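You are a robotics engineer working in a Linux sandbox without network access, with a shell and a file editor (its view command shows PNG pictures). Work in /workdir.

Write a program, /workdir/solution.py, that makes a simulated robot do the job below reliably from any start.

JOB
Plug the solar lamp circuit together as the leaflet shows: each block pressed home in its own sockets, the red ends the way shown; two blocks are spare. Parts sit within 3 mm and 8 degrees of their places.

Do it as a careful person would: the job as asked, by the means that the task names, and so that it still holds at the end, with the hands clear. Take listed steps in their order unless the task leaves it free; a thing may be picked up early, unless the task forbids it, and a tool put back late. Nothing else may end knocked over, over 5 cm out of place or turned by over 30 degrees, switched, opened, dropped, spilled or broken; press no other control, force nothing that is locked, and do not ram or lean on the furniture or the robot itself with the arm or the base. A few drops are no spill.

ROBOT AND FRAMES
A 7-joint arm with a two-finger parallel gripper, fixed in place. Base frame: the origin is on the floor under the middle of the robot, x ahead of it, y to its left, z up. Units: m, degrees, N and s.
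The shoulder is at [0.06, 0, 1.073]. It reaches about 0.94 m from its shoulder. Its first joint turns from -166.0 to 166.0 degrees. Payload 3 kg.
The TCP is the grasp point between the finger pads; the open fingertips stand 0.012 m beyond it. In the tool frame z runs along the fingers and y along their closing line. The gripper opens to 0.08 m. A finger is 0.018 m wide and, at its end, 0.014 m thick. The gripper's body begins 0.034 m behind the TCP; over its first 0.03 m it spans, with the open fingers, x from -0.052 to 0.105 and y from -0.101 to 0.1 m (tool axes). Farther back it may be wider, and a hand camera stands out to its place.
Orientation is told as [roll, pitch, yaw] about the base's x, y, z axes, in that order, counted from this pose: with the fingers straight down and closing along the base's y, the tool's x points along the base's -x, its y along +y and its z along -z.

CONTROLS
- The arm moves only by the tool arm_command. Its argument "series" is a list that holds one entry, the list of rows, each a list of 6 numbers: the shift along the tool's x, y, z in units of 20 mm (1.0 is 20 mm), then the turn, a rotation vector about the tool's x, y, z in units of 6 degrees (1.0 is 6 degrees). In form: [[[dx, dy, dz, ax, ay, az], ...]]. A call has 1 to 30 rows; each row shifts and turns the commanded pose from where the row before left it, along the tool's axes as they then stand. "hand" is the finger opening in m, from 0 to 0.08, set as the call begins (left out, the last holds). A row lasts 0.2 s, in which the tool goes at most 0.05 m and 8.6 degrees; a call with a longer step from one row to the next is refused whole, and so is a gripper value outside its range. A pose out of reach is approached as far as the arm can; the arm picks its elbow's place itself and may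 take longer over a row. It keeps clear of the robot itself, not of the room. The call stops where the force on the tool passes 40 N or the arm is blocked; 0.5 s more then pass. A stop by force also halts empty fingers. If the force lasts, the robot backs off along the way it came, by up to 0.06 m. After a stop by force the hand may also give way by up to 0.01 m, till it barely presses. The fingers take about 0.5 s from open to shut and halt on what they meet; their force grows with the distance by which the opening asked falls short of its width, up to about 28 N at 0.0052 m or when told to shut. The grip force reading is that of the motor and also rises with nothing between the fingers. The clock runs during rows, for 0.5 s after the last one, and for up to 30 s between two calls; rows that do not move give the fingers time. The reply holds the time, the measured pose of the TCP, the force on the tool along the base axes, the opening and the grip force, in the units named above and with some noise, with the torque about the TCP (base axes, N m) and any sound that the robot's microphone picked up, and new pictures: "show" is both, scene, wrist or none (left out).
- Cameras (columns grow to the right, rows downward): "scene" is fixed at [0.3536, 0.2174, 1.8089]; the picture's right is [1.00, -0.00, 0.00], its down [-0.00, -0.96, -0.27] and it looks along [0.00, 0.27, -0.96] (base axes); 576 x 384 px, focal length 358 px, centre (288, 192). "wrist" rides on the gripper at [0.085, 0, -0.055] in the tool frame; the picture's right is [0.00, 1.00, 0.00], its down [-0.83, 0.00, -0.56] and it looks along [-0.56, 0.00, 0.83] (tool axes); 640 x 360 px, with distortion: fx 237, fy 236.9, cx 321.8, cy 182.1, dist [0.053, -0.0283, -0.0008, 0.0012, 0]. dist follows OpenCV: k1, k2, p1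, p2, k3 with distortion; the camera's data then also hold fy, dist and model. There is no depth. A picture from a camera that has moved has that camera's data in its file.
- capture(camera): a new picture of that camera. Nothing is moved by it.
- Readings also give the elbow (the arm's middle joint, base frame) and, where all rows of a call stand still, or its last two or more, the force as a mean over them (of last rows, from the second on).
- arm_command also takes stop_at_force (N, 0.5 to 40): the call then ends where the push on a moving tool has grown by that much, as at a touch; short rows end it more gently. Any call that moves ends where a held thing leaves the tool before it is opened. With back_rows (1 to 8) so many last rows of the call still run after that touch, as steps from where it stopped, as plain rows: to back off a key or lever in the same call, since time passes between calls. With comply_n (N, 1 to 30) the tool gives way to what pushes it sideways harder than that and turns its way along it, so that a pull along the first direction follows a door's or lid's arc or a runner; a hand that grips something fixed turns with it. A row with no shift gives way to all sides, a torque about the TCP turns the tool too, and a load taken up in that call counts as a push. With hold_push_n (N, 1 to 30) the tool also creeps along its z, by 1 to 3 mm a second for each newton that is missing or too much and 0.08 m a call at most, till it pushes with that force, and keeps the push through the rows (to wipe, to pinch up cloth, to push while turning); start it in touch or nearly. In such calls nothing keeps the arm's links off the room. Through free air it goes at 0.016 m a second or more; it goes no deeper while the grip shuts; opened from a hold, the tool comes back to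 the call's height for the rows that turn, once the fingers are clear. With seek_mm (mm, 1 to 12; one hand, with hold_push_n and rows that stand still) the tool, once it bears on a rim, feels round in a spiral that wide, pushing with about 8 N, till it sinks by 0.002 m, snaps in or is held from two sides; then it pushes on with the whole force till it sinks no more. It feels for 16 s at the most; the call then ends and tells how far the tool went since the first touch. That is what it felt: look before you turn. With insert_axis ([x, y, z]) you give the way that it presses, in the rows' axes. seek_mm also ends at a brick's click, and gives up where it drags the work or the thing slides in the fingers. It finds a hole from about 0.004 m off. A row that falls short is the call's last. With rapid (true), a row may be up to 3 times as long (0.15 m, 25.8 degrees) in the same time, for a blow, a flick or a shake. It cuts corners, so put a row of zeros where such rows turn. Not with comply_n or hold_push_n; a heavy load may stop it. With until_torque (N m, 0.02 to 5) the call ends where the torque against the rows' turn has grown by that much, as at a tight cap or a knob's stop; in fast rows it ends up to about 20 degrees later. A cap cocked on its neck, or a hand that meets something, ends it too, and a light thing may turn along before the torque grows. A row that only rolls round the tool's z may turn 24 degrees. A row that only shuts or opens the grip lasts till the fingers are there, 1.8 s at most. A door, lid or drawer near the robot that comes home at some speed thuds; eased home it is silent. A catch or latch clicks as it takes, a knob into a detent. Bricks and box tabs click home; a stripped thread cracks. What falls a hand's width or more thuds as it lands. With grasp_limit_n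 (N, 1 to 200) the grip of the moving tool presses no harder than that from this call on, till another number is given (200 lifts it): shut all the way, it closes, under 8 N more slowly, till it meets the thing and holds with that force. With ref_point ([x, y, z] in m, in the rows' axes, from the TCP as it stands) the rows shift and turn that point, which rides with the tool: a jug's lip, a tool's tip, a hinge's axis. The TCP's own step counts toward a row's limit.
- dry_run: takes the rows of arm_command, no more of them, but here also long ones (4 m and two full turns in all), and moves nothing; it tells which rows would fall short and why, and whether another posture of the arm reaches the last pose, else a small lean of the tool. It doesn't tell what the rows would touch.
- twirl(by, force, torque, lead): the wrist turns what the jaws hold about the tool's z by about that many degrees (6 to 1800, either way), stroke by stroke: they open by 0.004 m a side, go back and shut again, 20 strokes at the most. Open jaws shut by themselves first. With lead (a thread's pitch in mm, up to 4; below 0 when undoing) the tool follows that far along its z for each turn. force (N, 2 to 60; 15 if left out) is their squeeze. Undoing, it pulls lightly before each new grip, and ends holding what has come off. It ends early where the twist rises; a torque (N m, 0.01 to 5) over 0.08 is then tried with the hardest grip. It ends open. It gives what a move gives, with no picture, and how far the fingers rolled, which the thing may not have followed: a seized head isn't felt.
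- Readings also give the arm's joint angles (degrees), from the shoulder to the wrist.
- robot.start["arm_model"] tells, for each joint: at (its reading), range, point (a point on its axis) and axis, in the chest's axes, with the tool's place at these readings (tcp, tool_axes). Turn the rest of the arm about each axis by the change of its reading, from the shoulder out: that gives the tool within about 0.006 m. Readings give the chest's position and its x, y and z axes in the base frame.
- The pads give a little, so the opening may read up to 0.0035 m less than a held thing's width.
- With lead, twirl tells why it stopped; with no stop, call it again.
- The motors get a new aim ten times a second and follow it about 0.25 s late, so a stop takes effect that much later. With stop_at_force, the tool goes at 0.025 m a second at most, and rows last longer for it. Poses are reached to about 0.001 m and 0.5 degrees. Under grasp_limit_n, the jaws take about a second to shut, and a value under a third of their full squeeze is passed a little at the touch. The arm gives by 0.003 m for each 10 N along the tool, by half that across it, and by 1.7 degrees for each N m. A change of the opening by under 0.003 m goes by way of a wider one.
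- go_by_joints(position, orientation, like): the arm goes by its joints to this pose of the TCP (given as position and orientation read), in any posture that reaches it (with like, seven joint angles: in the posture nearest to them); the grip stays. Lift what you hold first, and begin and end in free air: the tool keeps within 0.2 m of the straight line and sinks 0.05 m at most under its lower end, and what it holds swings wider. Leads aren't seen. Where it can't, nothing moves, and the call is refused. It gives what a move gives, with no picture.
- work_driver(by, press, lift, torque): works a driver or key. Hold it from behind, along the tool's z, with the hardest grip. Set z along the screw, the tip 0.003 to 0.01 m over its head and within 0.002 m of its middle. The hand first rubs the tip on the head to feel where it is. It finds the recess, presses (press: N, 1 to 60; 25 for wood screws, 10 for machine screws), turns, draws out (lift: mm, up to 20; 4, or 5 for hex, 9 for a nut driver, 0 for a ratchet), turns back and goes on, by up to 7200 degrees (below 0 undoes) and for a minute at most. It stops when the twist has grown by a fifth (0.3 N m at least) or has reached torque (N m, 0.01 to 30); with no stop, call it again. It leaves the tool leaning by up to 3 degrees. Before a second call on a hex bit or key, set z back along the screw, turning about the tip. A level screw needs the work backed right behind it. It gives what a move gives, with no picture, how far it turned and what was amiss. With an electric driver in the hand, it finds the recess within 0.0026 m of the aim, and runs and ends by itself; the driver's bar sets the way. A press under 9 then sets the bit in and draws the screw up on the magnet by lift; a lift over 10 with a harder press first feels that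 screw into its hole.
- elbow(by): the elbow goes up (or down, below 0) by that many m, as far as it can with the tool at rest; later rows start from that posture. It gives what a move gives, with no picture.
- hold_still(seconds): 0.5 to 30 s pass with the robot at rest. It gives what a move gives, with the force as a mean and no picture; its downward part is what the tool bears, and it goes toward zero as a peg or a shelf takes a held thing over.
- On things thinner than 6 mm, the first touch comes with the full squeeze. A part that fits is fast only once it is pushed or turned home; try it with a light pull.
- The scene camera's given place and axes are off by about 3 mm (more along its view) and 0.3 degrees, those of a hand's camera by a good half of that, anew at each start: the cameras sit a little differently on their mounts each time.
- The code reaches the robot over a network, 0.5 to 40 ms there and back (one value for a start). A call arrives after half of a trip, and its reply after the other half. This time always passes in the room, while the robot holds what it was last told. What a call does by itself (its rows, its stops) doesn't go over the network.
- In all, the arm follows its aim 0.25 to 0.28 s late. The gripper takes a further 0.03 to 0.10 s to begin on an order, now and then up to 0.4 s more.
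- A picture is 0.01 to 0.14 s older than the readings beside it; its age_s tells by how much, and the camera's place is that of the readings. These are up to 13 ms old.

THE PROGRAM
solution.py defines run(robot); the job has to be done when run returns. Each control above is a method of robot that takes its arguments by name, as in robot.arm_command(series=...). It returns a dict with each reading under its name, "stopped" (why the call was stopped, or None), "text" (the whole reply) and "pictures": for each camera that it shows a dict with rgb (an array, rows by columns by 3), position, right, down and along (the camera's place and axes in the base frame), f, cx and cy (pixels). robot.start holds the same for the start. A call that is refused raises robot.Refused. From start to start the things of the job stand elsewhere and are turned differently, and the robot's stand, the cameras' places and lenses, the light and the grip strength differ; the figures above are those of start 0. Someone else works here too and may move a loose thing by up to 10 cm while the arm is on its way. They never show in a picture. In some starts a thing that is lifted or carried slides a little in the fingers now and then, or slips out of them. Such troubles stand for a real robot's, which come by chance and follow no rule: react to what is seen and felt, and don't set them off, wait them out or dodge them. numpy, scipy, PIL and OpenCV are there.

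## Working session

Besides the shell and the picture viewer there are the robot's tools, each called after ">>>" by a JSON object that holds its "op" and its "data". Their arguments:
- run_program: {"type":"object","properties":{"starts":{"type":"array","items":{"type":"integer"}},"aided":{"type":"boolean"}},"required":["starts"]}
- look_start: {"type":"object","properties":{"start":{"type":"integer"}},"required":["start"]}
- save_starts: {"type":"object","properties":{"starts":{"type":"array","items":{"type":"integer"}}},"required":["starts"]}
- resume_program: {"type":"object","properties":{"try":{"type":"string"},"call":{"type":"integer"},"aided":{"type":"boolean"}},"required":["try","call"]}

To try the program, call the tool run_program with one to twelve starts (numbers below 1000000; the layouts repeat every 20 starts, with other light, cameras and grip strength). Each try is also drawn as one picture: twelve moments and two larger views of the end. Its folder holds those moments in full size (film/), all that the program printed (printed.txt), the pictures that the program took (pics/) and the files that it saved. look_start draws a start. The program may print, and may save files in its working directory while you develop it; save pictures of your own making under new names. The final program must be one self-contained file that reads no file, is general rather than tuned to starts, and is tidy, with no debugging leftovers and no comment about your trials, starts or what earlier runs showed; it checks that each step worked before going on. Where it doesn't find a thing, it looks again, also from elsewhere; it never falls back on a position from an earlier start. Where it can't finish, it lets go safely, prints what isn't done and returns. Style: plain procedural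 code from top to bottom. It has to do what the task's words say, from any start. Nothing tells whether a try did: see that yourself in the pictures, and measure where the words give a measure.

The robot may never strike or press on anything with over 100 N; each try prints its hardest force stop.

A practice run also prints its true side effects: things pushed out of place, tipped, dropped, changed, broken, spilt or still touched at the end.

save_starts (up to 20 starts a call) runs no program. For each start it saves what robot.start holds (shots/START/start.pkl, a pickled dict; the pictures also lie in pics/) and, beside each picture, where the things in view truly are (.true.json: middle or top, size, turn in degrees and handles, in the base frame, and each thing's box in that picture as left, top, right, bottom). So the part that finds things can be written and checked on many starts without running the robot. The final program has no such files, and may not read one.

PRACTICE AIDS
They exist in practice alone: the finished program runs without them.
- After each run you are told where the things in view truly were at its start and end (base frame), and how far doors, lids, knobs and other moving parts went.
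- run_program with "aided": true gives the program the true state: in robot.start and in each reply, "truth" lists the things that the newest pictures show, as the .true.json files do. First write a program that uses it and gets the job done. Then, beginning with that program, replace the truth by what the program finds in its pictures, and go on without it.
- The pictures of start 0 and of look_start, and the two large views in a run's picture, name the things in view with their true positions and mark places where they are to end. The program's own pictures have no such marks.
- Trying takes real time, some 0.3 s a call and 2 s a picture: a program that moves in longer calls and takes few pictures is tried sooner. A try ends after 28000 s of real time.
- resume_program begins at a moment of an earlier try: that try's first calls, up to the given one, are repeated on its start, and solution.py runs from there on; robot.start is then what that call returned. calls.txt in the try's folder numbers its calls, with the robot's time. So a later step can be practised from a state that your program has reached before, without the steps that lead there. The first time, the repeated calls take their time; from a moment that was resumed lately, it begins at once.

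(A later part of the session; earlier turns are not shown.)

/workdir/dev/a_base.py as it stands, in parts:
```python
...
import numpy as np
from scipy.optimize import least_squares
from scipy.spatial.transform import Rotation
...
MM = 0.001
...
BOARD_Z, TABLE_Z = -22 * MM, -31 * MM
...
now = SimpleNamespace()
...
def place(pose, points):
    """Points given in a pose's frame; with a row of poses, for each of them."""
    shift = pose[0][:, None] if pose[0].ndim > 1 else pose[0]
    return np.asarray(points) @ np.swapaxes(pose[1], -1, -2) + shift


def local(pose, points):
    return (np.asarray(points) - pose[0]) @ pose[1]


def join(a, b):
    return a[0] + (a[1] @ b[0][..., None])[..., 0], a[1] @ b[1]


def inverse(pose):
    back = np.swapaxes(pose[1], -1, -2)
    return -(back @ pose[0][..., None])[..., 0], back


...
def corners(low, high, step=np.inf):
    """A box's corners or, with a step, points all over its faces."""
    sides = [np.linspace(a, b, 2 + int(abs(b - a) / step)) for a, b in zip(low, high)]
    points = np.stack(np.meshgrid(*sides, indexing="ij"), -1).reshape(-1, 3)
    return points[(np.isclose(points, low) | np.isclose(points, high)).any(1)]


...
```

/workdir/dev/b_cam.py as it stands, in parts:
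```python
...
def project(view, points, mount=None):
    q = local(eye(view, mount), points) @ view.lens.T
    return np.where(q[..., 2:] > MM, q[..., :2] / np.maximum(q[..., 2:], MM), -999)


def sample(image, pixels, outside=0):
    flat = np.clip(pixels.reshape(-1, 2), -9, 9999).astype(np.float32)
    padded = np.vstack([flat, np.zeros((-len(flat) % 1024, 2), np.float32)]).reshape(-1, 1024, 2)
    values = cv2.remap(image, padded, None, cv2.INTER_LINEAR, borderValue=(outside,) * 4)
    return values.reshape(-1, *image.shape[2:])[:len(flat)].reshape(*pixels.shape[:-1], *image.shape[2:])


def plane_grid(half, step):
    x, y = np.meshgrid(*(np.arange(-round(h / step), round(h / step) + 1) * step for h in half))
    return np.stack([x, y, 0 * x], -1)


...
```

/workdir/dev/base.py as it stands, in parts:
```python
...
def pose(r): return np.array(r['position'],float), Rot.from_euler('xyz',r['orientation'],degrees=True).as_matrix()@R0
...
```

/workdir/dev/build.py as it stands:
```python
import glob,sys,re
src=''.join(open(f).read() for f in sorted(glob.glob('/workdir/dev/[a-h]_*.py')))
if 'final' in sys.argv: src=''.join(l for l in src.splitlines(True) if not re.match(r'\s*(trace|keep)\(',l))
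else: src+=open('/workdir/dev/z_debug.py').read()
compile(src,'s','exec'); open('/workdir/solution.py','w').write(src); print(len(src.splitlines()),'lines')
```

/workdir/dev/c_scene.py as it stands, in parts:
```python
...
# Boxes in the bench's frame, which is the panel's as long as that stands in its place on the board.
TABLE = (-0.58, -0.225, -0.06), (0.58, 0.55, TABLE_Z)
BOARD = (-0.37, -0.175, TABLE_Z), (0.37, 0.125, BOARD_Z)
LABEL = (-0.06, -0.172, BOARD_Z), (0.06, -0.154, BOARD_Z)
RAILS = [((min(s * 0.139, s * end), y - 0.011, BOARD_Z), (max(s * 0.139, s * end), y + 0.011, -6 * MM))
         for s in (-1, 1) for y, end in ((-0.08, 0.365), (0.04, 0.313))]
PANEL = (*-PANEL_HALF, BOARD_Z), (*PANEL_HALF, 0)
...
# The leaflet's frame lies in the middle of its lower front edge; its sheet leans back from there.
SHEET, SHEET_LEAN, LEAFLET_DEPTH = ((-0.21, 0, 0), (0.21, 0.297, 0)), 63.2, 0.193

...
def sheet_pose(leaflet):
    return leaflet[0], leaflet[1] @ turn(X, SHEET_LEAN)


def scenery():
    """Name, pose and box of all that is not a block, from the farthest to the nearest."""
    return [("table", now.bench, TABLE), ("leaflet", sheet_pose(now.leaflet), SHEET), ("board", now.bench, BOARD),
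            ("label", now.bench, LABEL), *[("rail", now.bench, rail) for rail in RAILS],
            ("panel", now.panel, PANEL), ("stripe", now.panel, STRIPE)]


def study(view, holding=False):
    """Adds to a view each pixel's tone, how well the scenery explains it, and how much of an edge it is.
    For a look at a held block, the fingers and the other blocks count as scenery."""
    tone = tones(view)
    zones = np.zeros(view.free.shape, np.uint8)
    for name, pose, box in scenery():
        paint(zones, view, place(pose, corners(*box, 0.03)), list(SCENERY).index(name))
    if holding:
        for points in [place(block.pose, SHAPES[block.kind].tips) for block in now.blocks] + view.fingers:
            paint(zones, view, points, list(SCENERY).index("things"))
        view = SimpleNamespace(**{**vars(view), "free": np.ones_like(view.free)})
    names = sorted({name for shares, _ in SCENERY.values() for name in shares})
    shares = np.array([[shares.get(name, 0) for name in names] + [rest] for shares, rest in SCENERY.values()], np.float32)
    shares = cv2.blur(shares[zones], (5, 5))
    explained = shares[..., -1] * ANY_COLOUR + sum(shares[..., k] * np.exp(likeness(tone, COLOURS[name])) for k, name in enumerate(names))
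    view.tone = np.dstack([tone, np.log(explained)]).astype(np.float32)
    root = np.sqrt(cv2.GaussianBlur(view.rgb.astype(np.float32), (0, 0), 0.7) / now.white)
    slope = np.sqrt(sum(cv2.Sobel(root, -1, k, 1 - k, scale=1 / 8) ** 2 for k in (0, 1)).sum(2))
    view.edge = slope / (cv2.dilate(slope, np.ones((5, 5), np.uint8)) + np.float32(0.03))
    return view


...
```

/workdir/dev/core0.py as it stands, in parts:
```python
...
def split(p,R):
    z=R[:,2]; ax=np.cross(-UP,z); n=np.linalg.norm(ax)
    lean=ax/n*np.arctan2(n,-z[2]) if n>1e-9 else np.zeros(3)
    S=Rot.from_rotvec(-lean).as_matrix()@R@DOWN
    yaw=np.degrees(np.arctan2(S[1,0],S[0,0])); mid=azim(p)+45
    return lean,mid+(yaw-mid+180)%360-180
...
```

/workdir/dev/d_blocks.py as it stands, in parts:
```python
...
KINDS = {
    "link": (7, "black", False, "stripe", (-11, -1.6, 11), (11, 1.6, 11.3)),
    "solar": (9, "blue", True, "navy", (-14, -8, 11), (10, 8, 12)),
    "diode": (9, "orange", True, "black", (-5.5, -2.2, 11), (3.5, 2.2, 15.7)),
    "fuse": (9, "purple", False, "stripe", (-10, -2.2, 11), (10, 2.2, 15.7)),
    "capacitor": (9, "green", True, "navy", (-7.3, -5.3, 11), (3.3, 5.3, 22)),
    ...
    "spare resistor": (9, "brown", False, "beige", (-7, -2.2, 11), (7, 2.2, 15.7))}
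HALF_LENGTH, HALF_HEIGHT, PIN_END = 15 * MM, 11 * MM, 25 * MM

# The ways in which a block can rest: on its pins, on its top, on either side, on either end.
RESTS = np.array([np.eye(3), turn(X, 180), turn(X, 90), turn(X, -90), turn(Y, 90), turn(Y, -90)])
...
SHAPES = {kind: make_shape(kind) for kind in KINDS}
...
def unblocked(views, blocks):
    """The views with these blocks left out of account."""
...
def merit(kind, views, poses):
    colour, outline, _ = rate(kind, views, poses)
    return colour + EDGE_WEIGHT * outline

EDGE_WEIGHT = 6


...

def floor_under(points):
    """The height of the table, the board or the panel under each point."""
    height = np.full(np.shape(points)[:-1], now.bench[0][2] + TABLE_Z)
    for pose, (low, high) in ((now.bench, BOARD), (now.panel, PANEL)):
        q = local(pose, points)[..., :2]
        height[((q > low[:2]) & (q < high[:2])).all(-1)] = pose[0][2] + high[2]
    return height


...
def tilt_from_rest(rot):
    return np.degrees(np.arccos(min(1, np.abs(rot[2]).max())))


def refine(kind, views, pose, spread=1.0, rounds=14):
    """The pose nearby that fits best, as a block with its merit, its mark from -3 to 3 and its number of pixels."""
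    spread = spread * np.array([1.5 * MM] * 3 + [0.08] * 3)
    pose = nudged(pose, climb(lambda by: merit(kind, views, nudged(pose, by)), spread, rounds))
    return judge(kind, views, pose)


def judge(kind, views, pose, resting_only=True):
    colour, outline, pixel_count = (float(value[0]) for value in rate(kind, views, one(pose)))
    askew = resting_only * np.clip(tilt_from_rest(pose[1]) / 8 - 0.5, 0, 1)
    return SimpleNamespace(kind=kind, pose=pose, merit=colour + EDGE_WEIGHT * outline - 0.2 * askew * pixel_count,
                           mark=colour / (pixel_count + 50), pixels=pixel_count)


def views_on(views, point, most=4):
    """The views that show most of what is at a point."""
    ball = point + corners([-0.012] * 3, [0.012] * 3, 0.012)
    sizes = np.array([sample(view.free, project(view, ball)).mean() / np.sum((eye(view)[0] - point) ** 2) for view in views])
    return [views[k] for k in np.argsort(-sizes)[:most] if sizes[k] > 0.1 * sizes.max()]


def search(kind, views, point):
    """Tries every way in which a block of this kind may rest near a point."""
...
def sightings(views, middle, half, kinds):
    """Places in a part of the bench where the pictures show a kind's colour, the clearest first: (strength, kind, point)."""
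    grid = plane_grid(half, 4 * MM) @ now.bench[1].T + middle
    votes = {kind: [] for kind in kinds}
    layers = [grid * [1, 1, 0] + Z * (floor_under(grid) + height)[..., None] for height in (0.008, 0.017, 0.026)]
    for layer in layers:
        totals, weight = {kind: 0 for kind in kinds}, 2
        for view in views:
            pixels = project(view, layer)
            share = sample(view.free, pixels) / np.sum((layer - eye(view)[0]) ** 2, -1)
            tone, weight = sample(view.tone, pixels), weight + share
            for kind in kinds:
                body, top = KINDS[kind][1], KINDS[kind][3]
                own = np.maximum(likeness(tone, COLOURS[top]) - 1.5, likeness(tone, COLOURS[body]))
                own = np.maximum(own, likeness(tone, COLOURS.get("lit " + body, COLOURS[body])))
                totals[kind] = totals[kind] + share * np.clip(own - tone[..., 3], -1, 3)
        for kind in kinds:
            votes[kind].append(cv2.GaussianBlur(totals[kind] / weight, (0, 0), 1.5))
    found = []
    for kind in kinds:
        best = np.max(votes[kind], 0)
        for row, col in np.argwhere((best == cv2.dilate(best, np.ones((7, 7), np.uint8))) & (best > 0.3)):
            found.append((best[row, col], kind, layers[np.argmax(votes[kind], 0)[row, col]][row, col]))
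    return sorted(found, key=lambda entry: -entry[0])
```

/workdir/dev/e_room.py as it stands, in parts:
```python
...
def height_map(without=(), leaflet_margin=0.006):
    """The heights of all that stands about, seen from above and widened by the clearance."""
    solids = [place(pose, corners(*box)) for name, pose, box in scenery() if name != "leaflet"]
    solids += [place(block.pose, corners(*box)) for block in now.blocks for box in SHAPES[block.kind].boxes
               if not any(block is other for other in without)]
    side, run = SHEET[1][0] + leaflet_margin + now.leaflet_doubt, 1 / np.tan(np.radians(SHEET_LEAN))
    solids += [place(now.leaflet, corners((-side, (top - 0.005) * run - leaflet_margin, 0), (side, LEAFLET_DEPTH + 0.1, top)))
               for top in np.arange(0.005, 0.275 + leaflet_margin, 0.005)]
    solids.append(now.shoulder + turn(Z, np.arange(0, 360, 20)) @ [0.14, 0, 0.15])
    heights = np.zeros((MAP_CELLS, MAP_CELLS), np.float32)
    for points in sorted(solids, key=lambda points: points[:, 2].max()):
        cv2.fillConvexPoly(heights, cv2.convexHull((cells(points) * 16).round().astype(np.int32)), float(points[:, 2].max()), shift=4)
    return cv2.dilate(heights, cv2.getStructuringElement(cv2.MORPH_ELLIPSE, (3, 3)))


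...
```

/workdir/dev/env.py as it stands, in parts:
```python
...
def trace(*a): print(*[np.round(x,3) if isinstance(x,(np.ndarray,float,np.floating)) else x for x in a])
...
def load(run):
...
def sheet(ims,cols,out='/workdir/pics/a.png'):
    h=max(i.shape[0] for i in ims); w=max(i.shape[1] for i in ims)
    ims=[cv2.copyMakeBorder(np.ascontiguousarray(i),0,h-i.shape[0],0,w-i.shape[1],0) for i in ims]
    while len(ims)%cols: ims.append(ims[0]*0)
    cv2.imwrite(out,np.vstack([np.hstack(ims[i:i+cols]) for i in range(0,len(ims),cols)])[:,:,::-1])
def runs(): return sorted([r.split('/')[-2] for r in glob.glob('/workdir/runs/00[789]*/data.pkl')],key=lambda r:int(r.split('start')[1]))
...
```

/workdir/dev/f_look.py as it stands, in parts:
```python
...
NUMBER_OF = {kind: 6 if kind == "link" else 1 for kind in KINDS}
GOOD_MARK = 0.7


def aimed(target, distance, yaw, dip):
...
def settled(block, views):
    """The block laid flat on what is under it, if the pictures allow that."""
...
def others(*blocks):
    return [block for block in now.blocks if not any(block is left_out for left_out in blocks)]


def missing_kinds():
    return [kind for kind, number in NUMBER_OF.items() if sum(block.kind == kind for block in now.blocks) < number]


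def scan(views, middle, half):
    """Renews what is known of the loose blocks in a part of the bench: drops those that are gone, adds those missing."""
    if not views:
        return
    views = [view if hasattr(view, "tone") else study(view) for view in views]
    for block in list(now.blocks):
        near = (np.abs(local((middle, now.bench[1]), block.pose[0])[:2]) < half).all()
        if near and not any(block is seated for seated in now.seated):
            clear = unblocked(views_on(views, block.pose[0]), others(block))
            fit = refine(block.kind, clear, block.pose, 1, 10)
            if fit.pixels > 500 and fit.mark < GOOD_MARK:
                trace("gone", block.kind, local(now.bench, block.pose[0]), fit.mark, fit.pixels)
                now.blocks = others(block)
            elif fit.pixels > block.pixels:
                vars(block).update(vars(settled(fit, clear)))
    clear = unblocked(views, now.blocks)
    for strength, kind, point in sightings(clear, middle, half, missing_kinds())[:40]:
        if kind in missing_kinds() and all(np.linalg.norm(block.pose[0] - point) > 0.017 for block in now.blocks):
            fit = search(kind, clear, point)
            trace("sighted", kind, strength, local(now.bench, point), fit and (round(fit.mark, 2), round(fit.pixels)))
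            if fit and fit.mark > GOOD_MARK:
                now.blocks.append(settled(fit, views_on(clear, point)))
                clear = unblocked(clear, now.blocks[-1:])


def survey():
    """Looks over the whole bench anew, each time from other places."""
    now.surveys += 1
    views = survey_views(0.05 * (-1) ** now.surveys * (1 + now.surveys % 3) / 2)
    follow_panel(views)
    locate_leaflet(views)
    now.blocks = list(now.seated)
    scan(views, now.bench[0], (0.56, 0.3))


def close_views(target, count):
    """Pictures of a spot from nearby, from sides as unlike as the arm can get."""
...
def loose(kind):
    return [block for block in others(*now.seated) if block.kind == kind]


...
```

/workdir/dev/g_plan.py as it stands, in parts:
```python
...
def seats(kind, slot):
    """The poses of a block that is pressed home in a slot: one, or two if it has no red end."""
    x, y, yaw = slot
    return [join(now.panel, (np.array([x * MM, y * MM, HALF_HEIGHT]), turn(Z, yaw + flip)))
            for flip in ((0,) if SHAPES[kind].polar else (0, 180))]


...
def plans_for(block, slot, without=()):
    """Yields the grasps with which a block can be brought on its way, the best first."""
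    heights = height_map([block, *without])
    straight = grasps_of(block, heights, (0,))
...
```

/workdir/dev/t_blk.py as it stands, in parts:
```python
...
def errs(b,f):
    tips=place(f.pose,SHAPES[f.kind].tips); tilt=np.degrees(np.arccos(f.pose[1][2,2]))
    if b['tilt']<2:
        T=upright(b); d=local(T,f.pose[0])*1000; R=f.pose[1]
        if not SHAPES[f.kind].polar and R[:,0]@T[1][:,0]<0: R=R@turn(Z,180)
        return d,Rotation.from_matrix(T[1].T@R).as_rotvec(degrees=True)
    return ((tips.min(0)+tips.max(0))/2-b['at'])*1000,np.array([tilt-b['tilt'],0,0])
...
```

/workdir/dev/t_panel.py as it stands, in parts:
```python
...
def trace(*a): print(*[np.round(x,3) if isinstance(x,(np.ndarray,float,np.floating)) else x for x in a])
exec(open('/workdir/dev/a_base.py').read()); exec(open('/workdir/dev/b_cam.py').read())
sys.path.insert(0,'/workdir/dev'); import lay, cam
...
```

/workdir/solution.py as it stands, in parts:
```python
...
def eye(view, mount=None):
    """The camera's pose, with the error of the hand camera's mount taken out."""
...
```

View /workdir/pics/a.png

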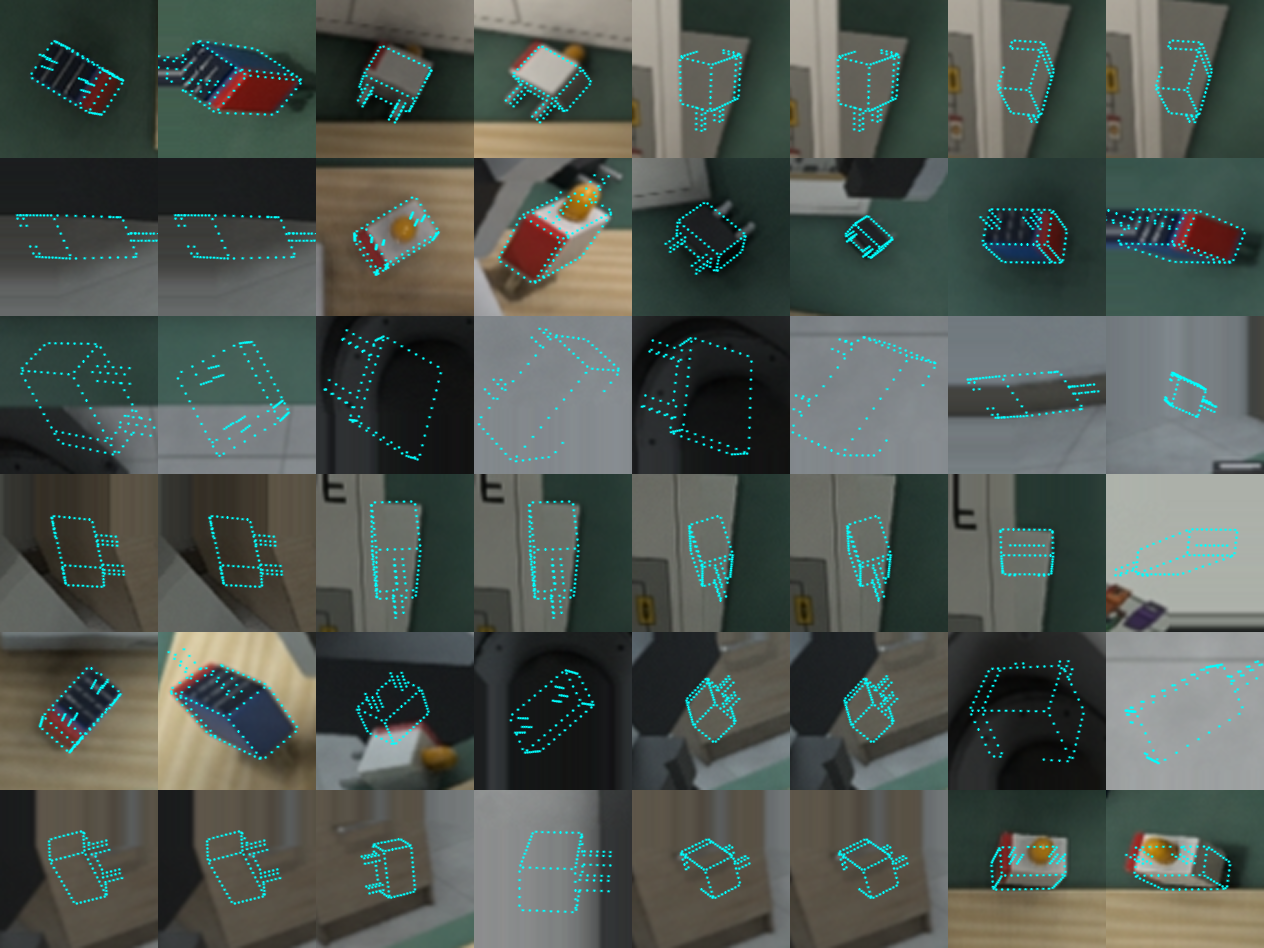

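```bash
cd /workdir; cat > dev/t_top.py <<'E'
exec(open('/workdir/dev/t_blk.py').read())
ims=[]
for r in runs():
    if r.split('start')[1] not in sys.argv[1].split(','): continue
    V,B=load(r); S=[v for v in V if v.tag in('high','cal','survey') or not v.on_hand]
    print(r,[v.tag for v in S],[x['name'] for x in V[0].truth if 'block' not in x['name']])
    g=place(now.bench,plane_grid((.7,.45),.0025)[::-1]+[0,.1,TABLE_Z]); acc=0; w=1e-6
    for v in S:
        p=project(v,g); f=sample(v.free,p)/np.sum((g-eye(v)[0])**2,-1)**3; acc=acc+sample(v.rgb,p)*f[...,None]; w=w+f
    im=(acc/w[...,None]).astype(np.uint8)
    q=lambda u,v:(int((u+.7)/.0025),int((.55-v)/.0025))
    cv2.rectangle(im,q(*TABLE[0][:2]),q(*TABLE[1][:2]),(255,0,255),1); ims.append(im)
sheet(ims,2)
E
python3 dev/t_top.py 2,3,8,11,15,18
```

```text
008_start2 ['scene', 'high', 'cal', 'cal', 'cal', 'cal', 'cal', 'survey', 'survey', 'survey', 'survey', 'survey', 'survey', 'survey', 'survey'] ['circuit work board', 'socket panel']
008_start3 ['scene', 'high', 'cal', 'cal', 'cal', 'cal', 'cal', 'survey', 'survey', 'survey', 'survey', 'survey', 'survey', 'survey', 'survey'] []
009_start8 ['scene', 'high', 'cal', 'cal', 'cal', 'cal', 'cal', 'survey', 'survey', 'survey', 'survey', 'survey', 'survey', 'survey', 'survey'] ['socket panel', 'circuit work board']
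008_start11 ['scene', 'high', 'cal', 'cal', 'cal', 'cal', 'cal', 'survey', 'survey', 'survey', 'survey', 'survey', 'survey', 'survey', 'survey'] ['socket panel', 'circuit work board']
009_start15 ['scene', 'high', 'cal', 'cal', 'cal', 'cal', 'cal', 'survey', 'survey', 'survey', 'survey', 'survey', 'survey', 'survey', 'survey'] ['socket panel', 'circuit work board', 'circuit leaflet']
009_start18 ['scene', 'high', 'cal', 'cal', 'cal', 'cal', 'cal', 'survey', 'survey', 'survey', 'survey', 'survey', 'survey', 'survey', 'survey'] []
```

View /workdir/pics/a.png

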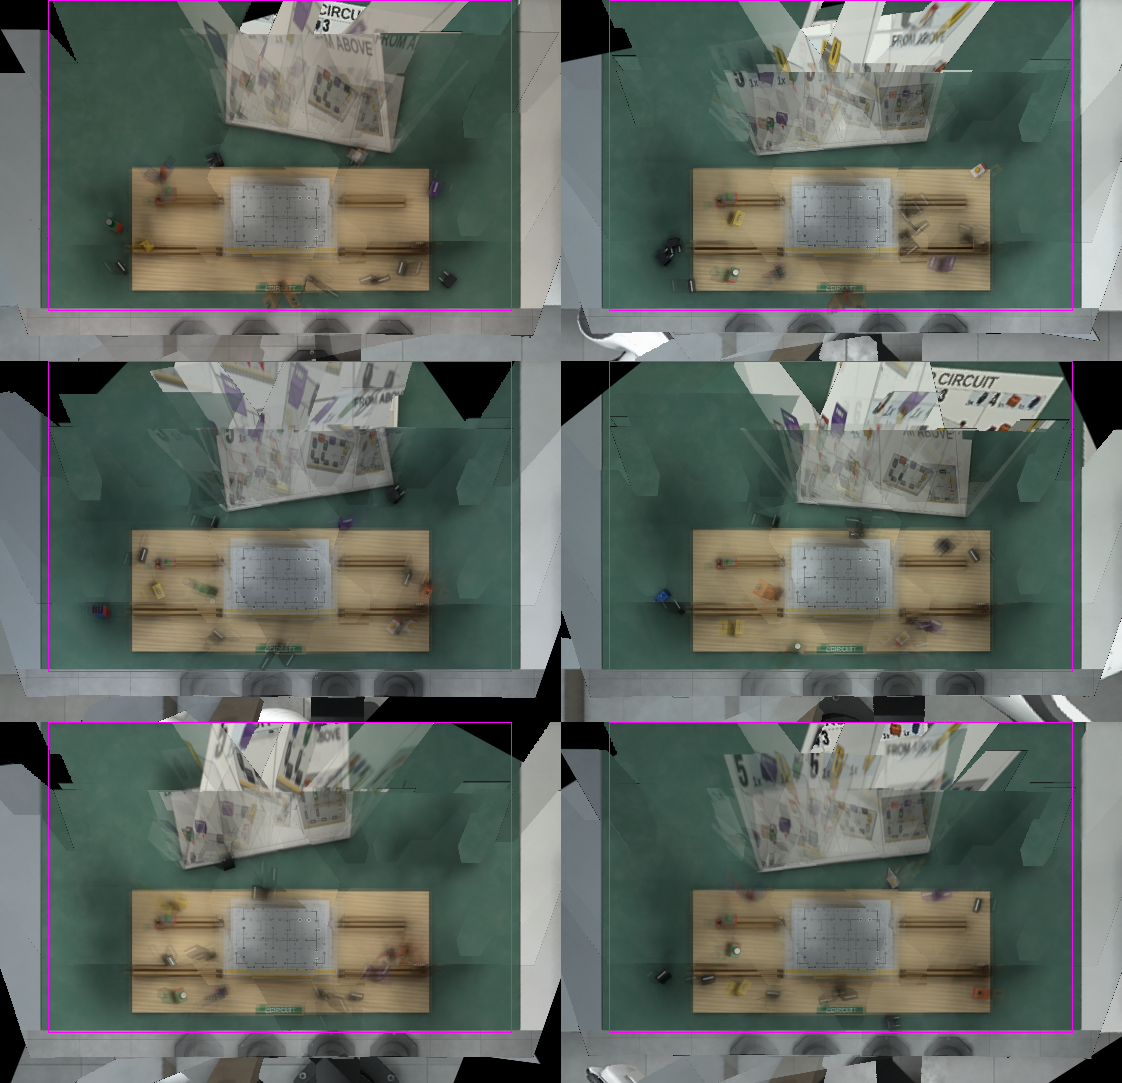

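```bash
cd /workdir; cat > /tmp/a.py <<'E'
exec(open('/workdir/dev/t_blk.py').read())
ims=[]
for r in ('008_start11','008_start2'):
  V,B=load(r)
  for v in [v for v in V if v.tag=='survey'][4:8:3]:
    im=v.rgb.copy()
    for p in project(v,place(sheet_pose(now.leaflet),corners(*SHEET,.02))): cv2.circle(im,tuple(p.astype(int)),1,(255,0,255),-1)
    for p in project(v,place(now.leaflet,corners((-.21,0,0),(.21,.193,0),.04))): cv2.circle(im,tuple(p.astype(int)),1,(0,255,255),-1)
    ims.append(im[::-1,::-1])
sheet(ims,2)
E
python3 /tmp/a.py
```

```text
(no output)
```

View /workdir/pics/a.png

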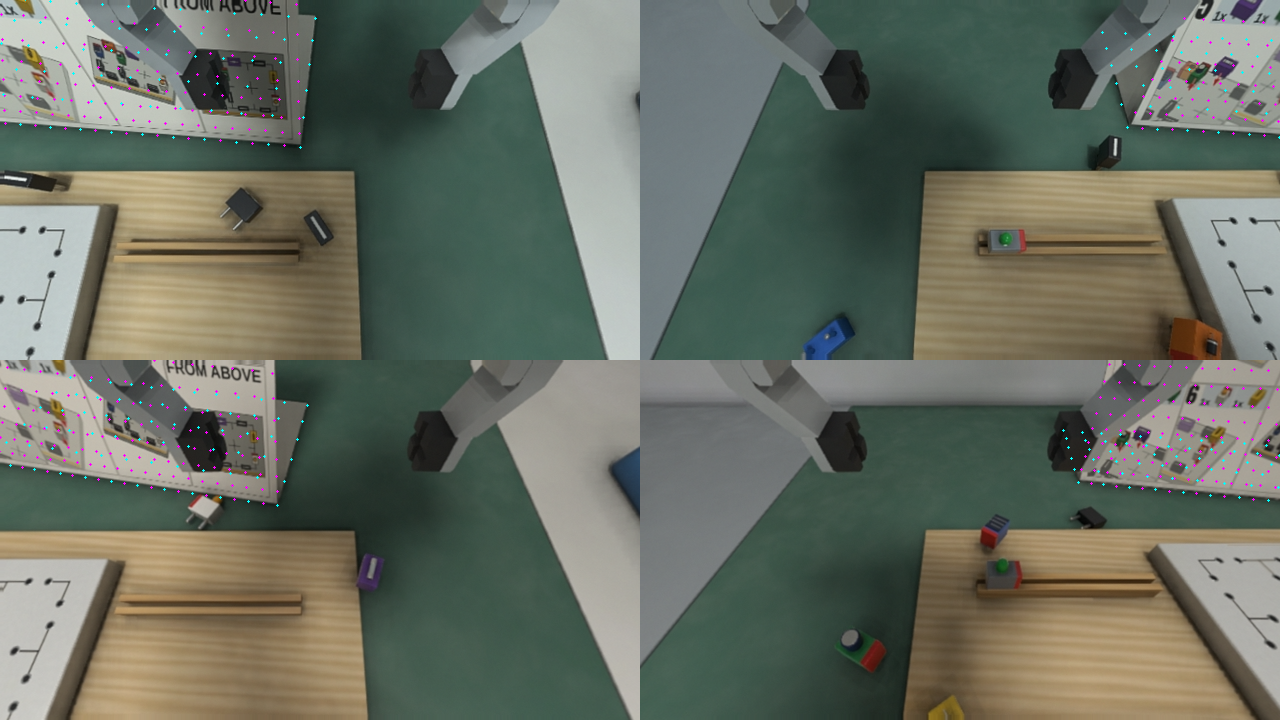

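```bash
cd /workdir/dev; python3 - <<'E'
s=open('c_scene.py').read()
s=s.replace('TABLE = (-0.58, -0.225, -0.06), (0.58, 0.55, TABLE_Z)','TABLE = (-0.597, -0.219, TABLE_Z), (0.597, 0.55, TABLE_Z)')
s=s.replace('''SHEET, SHEET_LEAN, LEAFLET_DEPTH = ((-0.21, 0, 0), (0.21, 0.297, 0)), 63.2, 0.193''','''SHEET, SHEET_LEAN = ((-0.21, 0, 0), (0.21, 0.297, 0)), 63.2
LEAFLET_FOOT = (-0.21, 0, 0), (0.21, 0.193, 0)''')
s=s.replace('''    return [("table", now.bench, TABLE), ("leaflet", sheet_pose(now.leaflet), SHEET), ("board", now.bench, BOARD),
            ("label", now.bench, LABEL), *[("rail", now.bench, rail) for rail in RAILS],
''','''    return [("table", now.bench, TABLE), ("leaflet", now.leaflet, LEAFLET_FOOT), ("leaflet", sheet_pose(now.leaflet), SHEET),
            ("board", now.bench, BOARD), ("label", now.bench, LABEL), *[("rail", now.bench, rail) for rail in RAILS],
''')
s=s.replace('''        view = SimpleNamespace(**{**vars(view), "free": np.ones_like(view.free)})
''','''    view = SimpleNamespace(**{**vars(view), "free": np.ones_like(view.free) if holding else view.free * (0.15 + 0.85 * (zones > 0)).astype(np.float32)})
''')
open('c_scene.py','w').write(s)
s=open('e_room.py').read()
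s=s.replace('LEAFLET_DEPTH + 0.1','LEAFLET_FOOT[1][1] + 0.1')
open('e_room.py','w').write(s)
s=open('d_blocks.py').read()
s=s.replace('''    return colour + EDGE_WEIGHT * outline

EDGE_WEIGHT = 6
''','''    return colour + EDGE_WEIGHT * outline
''')
s=s.replace('''11 * MM, 25 * MM
''','''11 * MM, 25 * MM
EDGE_WEIGHT = 6
''')
s=s.replace('''    askew = resting_only * np.clip(tilt_from_rest(pose[1]) / 8 - 0.5, 0, 1)
    return SimpleNamespace(kind=kind, pose=pose, merit=colour + EDGE_WEIGHT * outline - 0.2 * askew * pixel_count,
                           mark=colour / (pixel_count + 50), pixels=pixel_count)''','''    tips = place(pose, SHAPES[kind].tips)
    afloat = np.clip(abs((tips[:, 2] - floor_under(tips)).min()) / (5 * MM) - 0.6, 0, 2)
    odd = resting_only * 0.2 * (np.clip(tilt_from_rest(pose[1]) / 8 - 0.5, 0, 1) + afloat)
    return SimpleNamespace(kind=kind, pose=pose, merit=colour + EDGE_WEIGHT * outline - odd * pixel_count,
                           mark=colour / (pixel_count + 50), pixels=pixel_count, rim=EDGE_WEIGHT * outline / (pixel_count + 50))''')
s=s.replace('''    votes = {kind: [] for kind in kinds}
''','''    on_table = covered(now.bench, TABLE, grid) & ~covered(now.leaflet, LEAFLET_FOOT, grid)
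    votes = {kind: [] for kind in kinds}
''')
s=s.replace('''        best = np.max(votes[kind], 0)
''','''        best = np.max(votes[kind], 0) * on_table
''')
s=s.replace('''def floor_under(points):''','''def covered(pose, box, points):
    """Which points lie over or under a box."""
    q = local(pose, points)[..., :2]
    return ((q > box[0][:2]) & (q < box[1][:2])).all(-1)


def floor_under(points):''')
s=s.replace('''    for pose, (low, high) in ((now.bench, BOARD), (now.panel, PANEL)):
        q = local(pose, points)[..., :2]
        height[((q > low[:2]) & (q < high[:2])).all(-1)] = pose[0][2] + high[2]
''','''    for pose, box in ((now.bench, BOARD), (now.panel, PANEL)):
        height[covered(pose, box, points)] = pose[0][2] + box[1][2]
''')
open('d_blocks.py','w').write(s)
E
cd /workdir; cat > dev/t_cand.py <<'E'
exec(open('/workdir/dev/t_blk.py').read())
def job(r):
    V,B=load(r); out=[]
    vars(now).update(seated=[],held=None,leaflet_doubt=0,random=np.random.default_rng(0))
    S=unblocked([study(v) for v in V if v.tag in('high','cal','survey')],[])
    cnt={k:0 for k in KINDS}
    for st,kind,p in sightings(S,now.bench[0],(.56,.3),list(KINDS)):
        cnt[kind]+=1
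        if cnt[kind]>(12 if kind=='link' else 4): continue
        f=search(kind,S,p)
        if f is None: continue
        b=min(B,key=lambda b:np.linalg.norm(f.pose[0]-b['at'])); d=np.linalg.norm(f.pose[0]-b['at'])
        e=errs(b,f)
        out.append(dict(run=r,kind=kind,rank=cnt[kind],st=st,fit=f,truth=b['kind'] if d<.025 else None,id=[x is b for x in B].index(True),err=e,uv=local(now.bench,f.pose[0])))
    return out
import multiprocessing as mp
R=mp.Pool(2).map(job,runs(),1); pickle.dump([e for r in R for e in r],open('/workdir/dev/cand.pkl','wb'))
E
time python3 dev/t_cand.py 2>&1 | tail -3
```

```text
real	5m17.906s
user	8m32.873s
sys	1m24.106s
```

```bash
cd /workdir; cat > /tmp/a.py <<'E'
exec(open('/workdir/dev/t_blk.py').read())
C=pickle.load(open('dev/cand.pkl','rb'))
for k in KINDS:
    T={}
    for c in C:
        if c['kind']==k and c['truth']==k:
            key=(c['run'],c['id'])
            if key not in T or c['fit'].merit>T[key]['fit'].merit: T[key]=c
    T=list(T.values()); m=np.array([[c['st'],c['rank'],c['fit'].mark,c['fit'].rim,c['fit'].pixels] for c in T])
    print(k,len(T),'min',m.min(0).round(2),'med',np.median(m,0).round(2),'maxrank',m[:,1].max())
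    for c in T:
        d,a=c['err']
        if np.abs(d).max()>4 or np.abs(a).max()>10: print('   off',c['run'],d.round(),a.round(),round(c['fit'].mark,2))
    F=[c for c in C if c['kind']==k and c['truth']!=k and c['fit'].mark>0.5]
    for c in F:
        own=[x['fit'].merit for x in C if x['run']==c['run'] and x['id']==c['id'] and x['kind']==x['truth']==c['truth']]
        if c['truth'] is None or not own or max(own)<1.3*c['fit'].merit: print('   false',c['run'],c['truth'],(c['uv']*1000).round(),round(c['fit'].mark,2),round(c['fit'].rim,2),round(c['fit'].pixels),round(c['fit'].merit),own and round(max(own)))
E
python3 /tmp/a.py
```

```text
link 120 min [   1.71    1.      0.77    0.07 1140.51] med [   2.27    4.      1.97    0.25 3559.98] maxrank 7.0
   off 009_start8 [-7.  6.  1.] [16.  0.  0.] 1.77
   off 009_start12 [ 2. -1. -5.] [-38.   0.   0.] 1.49
   off 009_start15 [ 0.  2. -3.] [-13.   0.   0.] 0.77
   off 009_start18 [-1.  0.  1.] [ 21.  13. -10.] 1.18
   off 009_start19 [-1.  4. -2.] [15.  6.  2.] 1.93
   off 009_start19 [ 5.  1. 16.] [-8. 23.  0.] 1.74
solar 20 min [   1.84    1.      2.      0.15 1806.49] med [   2.53    1.      2.65    0.22 3943.  ] maxrank 3.0
   false 009_start17 lamp [315. 155. -14.] 2.31 0.24 2866 6876 8763
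diode 19 min [   1.77    1.      2.08    0.11 2451.69] med [   2.32    1.      2.41    0.18 6043.78] maxrank 3.0
fuse 20 min [   2.5     1.      2.25    0.14 2549.83] med [   2.64    1.      2.57    0.23 3800.41] maxrank 2.0
capacitor 20 min [   1.68    1.      2.02    0.13 2308.37] med [   2.32    1.5     2.5     0.2  4133.7 ] maxrank 4.0
lamp 20 min [   1.74    1.      1.38    0.12 2259.47] med [   2.27    1.      2.31    0.23 3990.02] maxrank 2.0
   off 008_start4 [-1. -0.  1.] [-178.   -1.    4.] 1.38
   off 009_start17 [-2. -2.  2.] [13.  0.  0.] 2.65
   false 008_start2 spare lamp [-289.   40.    5.] 0.89 0.25 3953 4227 []
   false 009_start12 spare lamp [-289.   40.    5.] 0.84 0.25 3612 3431 []
   false 009_start13 spare lamp [-289.   40.    5.] 0.89 0.25 3825 4045 []
   false 009_start16 spare lamp [-289.   40.    5.] 0.9 0.2 3932 3979 []
resistor 20 min [   1.78    1.      1.79    0.08 2423.7 ] med [   2.52    1.      2.44    0.21 4537.07] maxrank 2.0
spare lamp 11 min [   1.52    2.      1.98    0.2  2997.31] med [   1.77    3.      2.11    0.23 3851.26] maxrank 4.0
   false 008_start2 lamp [193. 153. -22.] 1.81 0.37 3108 6879 8018
   false 009_start16 lamp [164. 134.  -6.] 2.13 0.33 3632 9036 11365
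   false 009_start17 lamp [316. 156. -14.] 2.71 0.2 3329 9138 8763
   false 009_start18 lamp [125. 138.  -7.] 2.49 0.18 5779 15521 17339
spare resistor 20 min [   1.67    1.      1.39    0.1  1951.03] med [   1.92    1.      1.8     0.14 2476.76] maxrank 3.0
```

```bash
cd /workdir/dev; python3 - <<'E'
s=open('f_look.py').read()
a=s.index('def missing_kinds'); b=s.index('def survey():')
s=s[:a]+'''def missing_kinds():
    return [kind for kind, number in NUMBER_OF.items() for _ in range(number - sum(block.kind == kind for block in now.blocks))]


def discover(views, middle, half):
    """The missing blocks that show in a part of the bench. Where kinds look alike, the best match of them all decides."""
    missing, spots = missing_kinds(), []
    for strength, kind, point in sightings(views, middle, half, sorted(set(missing))):
        spot = next((spot for spot in spots if np.linalg.norm(spot.point - point) < 0.022), None)
        if spot is None and len(spots) < len(missing) + 5:
            spot = SimpleNamespace(point=point, strength=strength, fits={})
            spots.append(spot)
        if spot and kind not in spot.fits and strength > 0.75 * spot.strength and len(spot.fits) < 3:
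            fit = spot.fits[kind] = search(kind, views, point)
            trace("sighted", kind, strength, local(now.bench, point), fit and (round(fit.mark, 2), round(fit.merit)))
            if fit and fit.mark > GOOD_MARK and len(spot.fits) == 1:
                spot.point = fit.pose[0]
    merits = np.array([[spot.fits[kind].merit if spot.fits.get(kind) and spot.fits[kind].mark > GOOD_MARK else 0
                        for kind in missing] for spot in spots]).reshape(len(spots), len(missing))
    found = []
    for row, col in sorted(zip(*linear_sum_assignment(-merits)), key=lambda pair: -merits[pair]):
        fit = spots[row].fits.get(missing[col])
        if merits[row, col] > 0.7 * merits[row].max() and all(np.linalg.norm(other.pose[0] - fit.pose[0]) > 0.03 for other in found):
            found.append(settled(fit, views_on(views, fit.pose[0])))
    return found


def scan(views, middle, half):
    """Renews what is known of the loose blocks in a part of the bench: drops those that are gone, adds those missing."""
    if not views:
        return
    views = [view if hasattr(view, "tone") else study(view) for view in views]
    for block in others(*now.seated):
        if (np.abs(local((middle, now.bench[1]), block.pose[0])[:2]) < half).all():
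            clear = unblocked(views_on(views, block.pose[0]), others(block))
            fit = refine(block.kind, clear, block.pose, 1, 10)
            if fit.pixels > 500 and fit.mark < GOOD_MARK:
                trace("gone", block.kind, local(now.bench, block.pose[0]), fit.mark, fit.pixels)
                now.blocks = others(block)
            elif fit.pixels > block.pixels:
                vars(block).update(vars(settled(fit, clear)))
    for _ in range(3):
        found = missing_kinds() and discover(unblocked(views, now.blocks), middle, half)
        if not found:
            return
        now.blocks += found


'''+s[b:]
open('f_look.py','w').write(s)
s=open('a_base.py').read()
s=s.replace('import least_squares','import least_squares, linear_sum_assignment')
open('a_base.py','w').write(s)
s=open('d_blocks.py').read()
s=s.replace('(best > 0.3)','(best > 0.5)').replace(', rim=EDGE_WEIGHT * outline / (pixel_count + 50)','')
open('d_blocks.py','w').write(s)
s=open('t_blk.py').read()
s=s.replace('np.arccos(f.pose[1][2,2])','np.arccos(np.clip(f.pose[1][2,2],-1,1))')
open('t_blk.py','w').write(s)
E
cd /workdir; time python3 dev/t_plan.py all 2>&1 | cut -c1-200
```

```text
008_start1 25s n=14 minmark 1.41
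009_start0 28s n=14 minmark 1.89
008_start2 23s n=14 minmark 1.53
008_start3 22s n=14 minmark 1.52
008_start4 20s n=14 minmark 1.38 BAD lamp 0 [-1. -0.  1.] [-178.   -1.    4.] m1.4
007_start5 20s n=14 minmark 1.54
007_start6 20s n=14 minmark 1.13
009_start7 21s n=14 minmark 1.64
009_start8 19s n=14 minmark 1.67 BAD link 90 [-7.  6.  1.] [16.  0.  0.] m1.8
008_start9 19s n=14 minmark 0.74
009_start10 19s n=14 minmark 1.07
008_start11 20s n=14 minmark 1.41
009_start12 23s n=14 minmark 1.43 BAD link 180 [ 2. -1. -5.] [-38.   0.   0.] m1.5
009_start13 24s n=14 minmark 1.74
009_start14 21s n=14 minmark 1.03
009_start15 17s n=14 minmark 0.77 BAD link 180 [ 0.  2. -3.] [-13.   0.   0.] m0.8
009_start16 21s n=14 minmark 1.76
009_start17 21s n=14 minmark 0.94 BAD spare lamp 0 [605. 115. -19.] [-114.  -46.  -88.] m2.7 BAD lamp 90 [-509.  345.   22.] [83.  0.  0.] m0.9
009_start18 23s n=14 minmark 1.14 BAD link 0 [-1.  0.  1.] [ 21.  13. -10.] m1.2
009_start19 22s n=14 minmark 0.50 BAD link 0 [ 5.  1. 16.] [-8. 23.  0.] m1.7 BAD link 0 [-1.  4. -2.] [15.  6.  2.] m1.9
real	4m0.185s
user	7m9.605s
sys	0m21.693s
```

```bash
cd /workdir/dev; python3 - <<'E'
s=open('f_look.py').read()
s=s.replace('''GOOD_MARK = 0.7
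''','''GOOD_MARK = 0.7
TWINS = {"lamp": "spare lamp", "spare lamp": "lamp"}
''')
s=s.replace('''            if fit and fit.mark > GOOD_MARK and len(spot.fits) == 1:
                spot.point = fit.pose[0]
    merits = np.array([[spot.fits[kind].merit if spot.fits.get(kind) and spot.fits[kind].mark > GOOD_MARK else 0
                        for kind in missing] for spot in spots]).reshape(len(spots), len(missing))
    found = []
    for row, col in sorted(zip(*linear_sum_assignment(-merits)), key=lambda pair: -merits[pair]):
        fit = spots[row].fits.get(missing[col])
        if merits[row, col] > 0.7 * merits[row].max() and all(np.linalg.norm(other.pose[0] - fit.pose[0]) > 0.03 for other in found):
''','''            if fit and fit.mark > GOOD_MARK and len(spot.fits) == 1:
                spot.point = fit.pose[0]
            if fit and kind in TWINS:
                spot.fits[TWINS[kind]] = refine(TWINS[kind], views_on(views, point), fit.pose)
    merits = np.zeros((len(spots), len(missing)))
    for row, spot in enumerate(spots):
        good = {kind: fit.merit for kind, fit in spot.fits.items() if fit and fit.mark > GOOD_MARK}
        merits[row] = [good[kind] if kind in good and good[kind] > 0.7 * max(good.values()) else 0 for kind in missing]
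    found = []
    for row, col in sorted(zip(*linear_sum_assignment(-merits)), key=lambda pair: -merits[pair]):
        fit = spots[row].fits.get(missing[col])
        if merits[row, col] > 0 and all(np.linalg.norm(other.pose[0] - fit.pose[0]) > 0.03 for other in found):
''')
open('f_look.py','w').write(s)
E
cd /workdir; python3 dev/t_plan.py 17,2 2>&1 | cut -c1-200
cat > dev/t_grasp.py <<'E'
exec(open('/workdir/dev/t_blk.py').read())
def job(r):
    V,B=load(r); out=[]; del V
    vars(now).update(seated=[],held=None,leaflet_doubt=0,random=np.random.default_rng(0))
    now.blocks,now.panel,now.leaflet=pickle.load(open(f'/workdir/runs/{r}/world.pkl','rb'))
    t=time.time()
    for kind,slot in CIRCUIT:
        if not loose(kind): continue
        b=min(loose(kind),key=lambda block: 0.3 * (block.pose[1][2, 2] < 0.9)+ abs(np.linalg.norm((block.pose[0] - now.shoulder)[:2]) - 0.5))
        s=kind[:4]+f'({np.degrees(np.arccos(np.clip(b.pose[1][2,2],-1,1))):.0f})'
        for n in range(5):
            p=next(plans_for(b,slot),None)
            if p is None: s+=' NONE'; break
            g,pose,seat=p; lean=lambda T:np.degrees(np.arccos(-np.clip(T[1][2,2],-1,1)))
            s+=f' {"xy"[g.family[0]]}{g.family[2] or ""}:{lean(g.tool):.0f}>{lean(join(pose,inverse(g.held))):.0f}'
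            b.pose=pose
            if seat: break
        b.pose=seats(kind,slot)[0]; b.slot=slot; now.seated.append(b)
        if n or 'NONE' in s: out.append(s)
    print(r[4:],f'{time.time()-t:.0f}s',' | '.join(out),flush=True)
import multiprocessing as mp
mp.Pool(2).map(job,[r for r in runs() if r.split('start')[1] in sys.argv[1].split(',') or sys.argv[1]=='all'],1)
E
time python3 dev/t_grasp.py all 2>&1 | tail -30
```

```text
009_start17 26s n=14 minmark 1.12 BAD lamp 90 [-2. -2.  2.] [13.  0.  0.] m2.6
008_start2 28s n=14 minmark 1.53
start0 24s 
start1 26s link(90) y24:30>30 y:0>0 y:30>60 | diod(86) NONE
start2 23s link(90) x:30>60 y:0>0 | link(90) NONE | lamp(90) x:30>30 x:0>0 x12:30>60 y:0>0
start3 22s link(90) x12:30>60 y:0>0 | link(90) x:5>5 x:30>60 y:0>0
start5 24s diod(90) NONE | sola(90) x36:30>30 x:30>60 y:0>0 | resi(90) x:10>10 x12:30>60 y:0>0
start4 29s link(90) x-12:15>15 x:30>60 y:0>0 | diod(90) NONE | lamp(176) y:35>52 y-24:30>60 y:0>0 | resi(90) y:10>10 y:60>30
start6 18s link(180) y:40>50 y:55>35 | fuse(69) NONE
start7 18s 
start8 20s link(106) x36:11>26 x-36:30>60 y:0>0
start9 21s link(180) x:50>50 y:35>55 y:40>50
start10 19s resi(90) NONE
start11 34s link(90) x:5>5 x:30>60 y:0>0 | sola(180) y12:35>55 y36:30>60 y:0>0
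start12 30s link(90) NONE | link(142) x:30>8 y:35>55 y-24:30>60 y:0>0 | capa(90) x36:30>60 y:0>0
start13 22s link(90) x:55>35 y:0>0 | sola(90) x36:0>0 x:30>60 y:0>0 | resi(90) NONE
start14 25s lamp(90) x-24:30>60 y:0>0
start15 22s link(167) x-12:45>33 y:40>50 y:30>60
start16 29s link(180) y-12:60>30 y:55>35 | sola(180) y:10>10 y:55>35 y:30>60 y:0>0
start17 31s lamp(103) y:5>18 y-36:30>60 y:0>0
start18 19s link(90) NONE
start19 25s link(90) y:25>25 y:55>35 | capa(96) x:23>7 x:0>0 x:50>40 y:0>0
real	4m32.676s
user	8m13.833s
sys	0m16.656s
```

```bash
cd /workdir; python3 dev/build.py; ls runs | tail -3
```

```text
1532 lines
009_start19
009_start7
009_start8
```

>>> {"op": "run_program", "data": {"starts": [0]}}

```text
start 0: the program ran to its end; ended at 774 s after 397 calls; force stops 0; side effects: none; picture: runs/010_start0/film.png
truly, at the start (base frame, m): solar block middle [0.153, 0.699, 0.778], turned -132.0 degrees; diode block middle [0.305, 0.544, 0.78], turned -146.0 degrees; capacitor block middle [0.288, 0.798, 0.784], turned 75.0 degrees; fuse block middle [0.566, 0.272, 0.78], turned -149.0 degrees; resistor block middle [0.12, 0.66, 0.78], turned 169.0 degrees; lamp block middle [0.508, 0.319, 0.783], turned -119.0 degrees; link block middle [0.17, 0.629, 0.777], turned 0.0 degrees; link block middle [0.687, 0.395, 0.777], turned -165.0 degrees; link block middle [0.092, 0.735, 0.777], turned 134.0 degrees; link block middle [0.713, 0.44, 0.777], turned -67.0 degrees; link block middle [0.307, 0.746, 0.779], turned -68.0 degrees; link block middle [0.716, 0.496, 0.768], turned -180.0 degrees; spare resistor block middle [0.59, 0.315, 0.782], turned -45.0 degrees
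truly, at the end (base frame, m): solar block middle [0.153, 0.699, 0.778], turned -132.0 degrees; diode block middle [0.305, 0.544, 0.78], turned -146.0 degrees; capacitor block middle [0.288, 0.798, 0.784], turned 75.0 degrees; fuse block middle [0.566, 0.272, 0.78], turned -149.0 degrees; resistor block middle [0.12, 0.66, 0.78], turned 169.0 degrees; lamp block middle [0.508, 0.319, 0.783], turned -119.0 degrees; link block middle [0.388, 0.466, 0.774], turned 1.0 degrees; link block middle [0.494, 0.509, 0.766], turned -142.0 degrees; link block middle [0.483, 0.373, 0.766], turned -44.0 degrees; link block middle [0.713, 0.44, 0.777], turned -67.0 degrees; link block middle [0.306, 0.746, 0.778], turned -67.0 degrees; link block middle [0.224, 0.623, 0.766], turned -28.0 degrees; circuit work board middle [0.385, 0.598, 0.762], turned -45.0 degrees; socket panel middle [0.403, 0.615, 0.77], turned -45.0 degrees; spare lamp block middle [0.227, 0.848, 0.785], turned -45.0 degrees; spare resistor block middle [0.59, 0.315, 0.782], turned -45.0 degrees
Setback: the link block has slid in the fingers
Setback: the link block has slid in the fingers
Setback: the arm was stopped on its way
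The link block has slipped out.
Setback: the fingers didn't shut on the link block
Setback: the link block has slid in the fingers
Setback: the link block has slid in the fingers
Setback: the link block has slid in the fingers
Setback: the link block has slid in the fingers
Setback: the link block has slid in the fingers
Setback: the link block has slid in the fingers
Setback: the link block has slid in the fingers
Not done: the link block at (-60, -60) mm on the panel.
Not done: the link block at (0, -60) mm on the panel.
Not done: the link block at (60, -60) mm on the panel.
Not done: the link block at (-90, -30) mm on the panel.
Not done: the link block at (-30, -30) mm on the panel.
Not done: the link block at (60, 60) mm on the panel.
Not done: the diode block at (-60, 60) mm on the panel.
Not done: the solar block at (-90, 30) mm on the panel.
Not done: the fuse block at (0, 60) mm on the panel.
Not done: the capacitor block at (-30, 30) mm on the panel.
Not done: the lamp block at (90, -30) mm on the panel.
Not done: the resistor block at (90, 30) mm on the panel.
```

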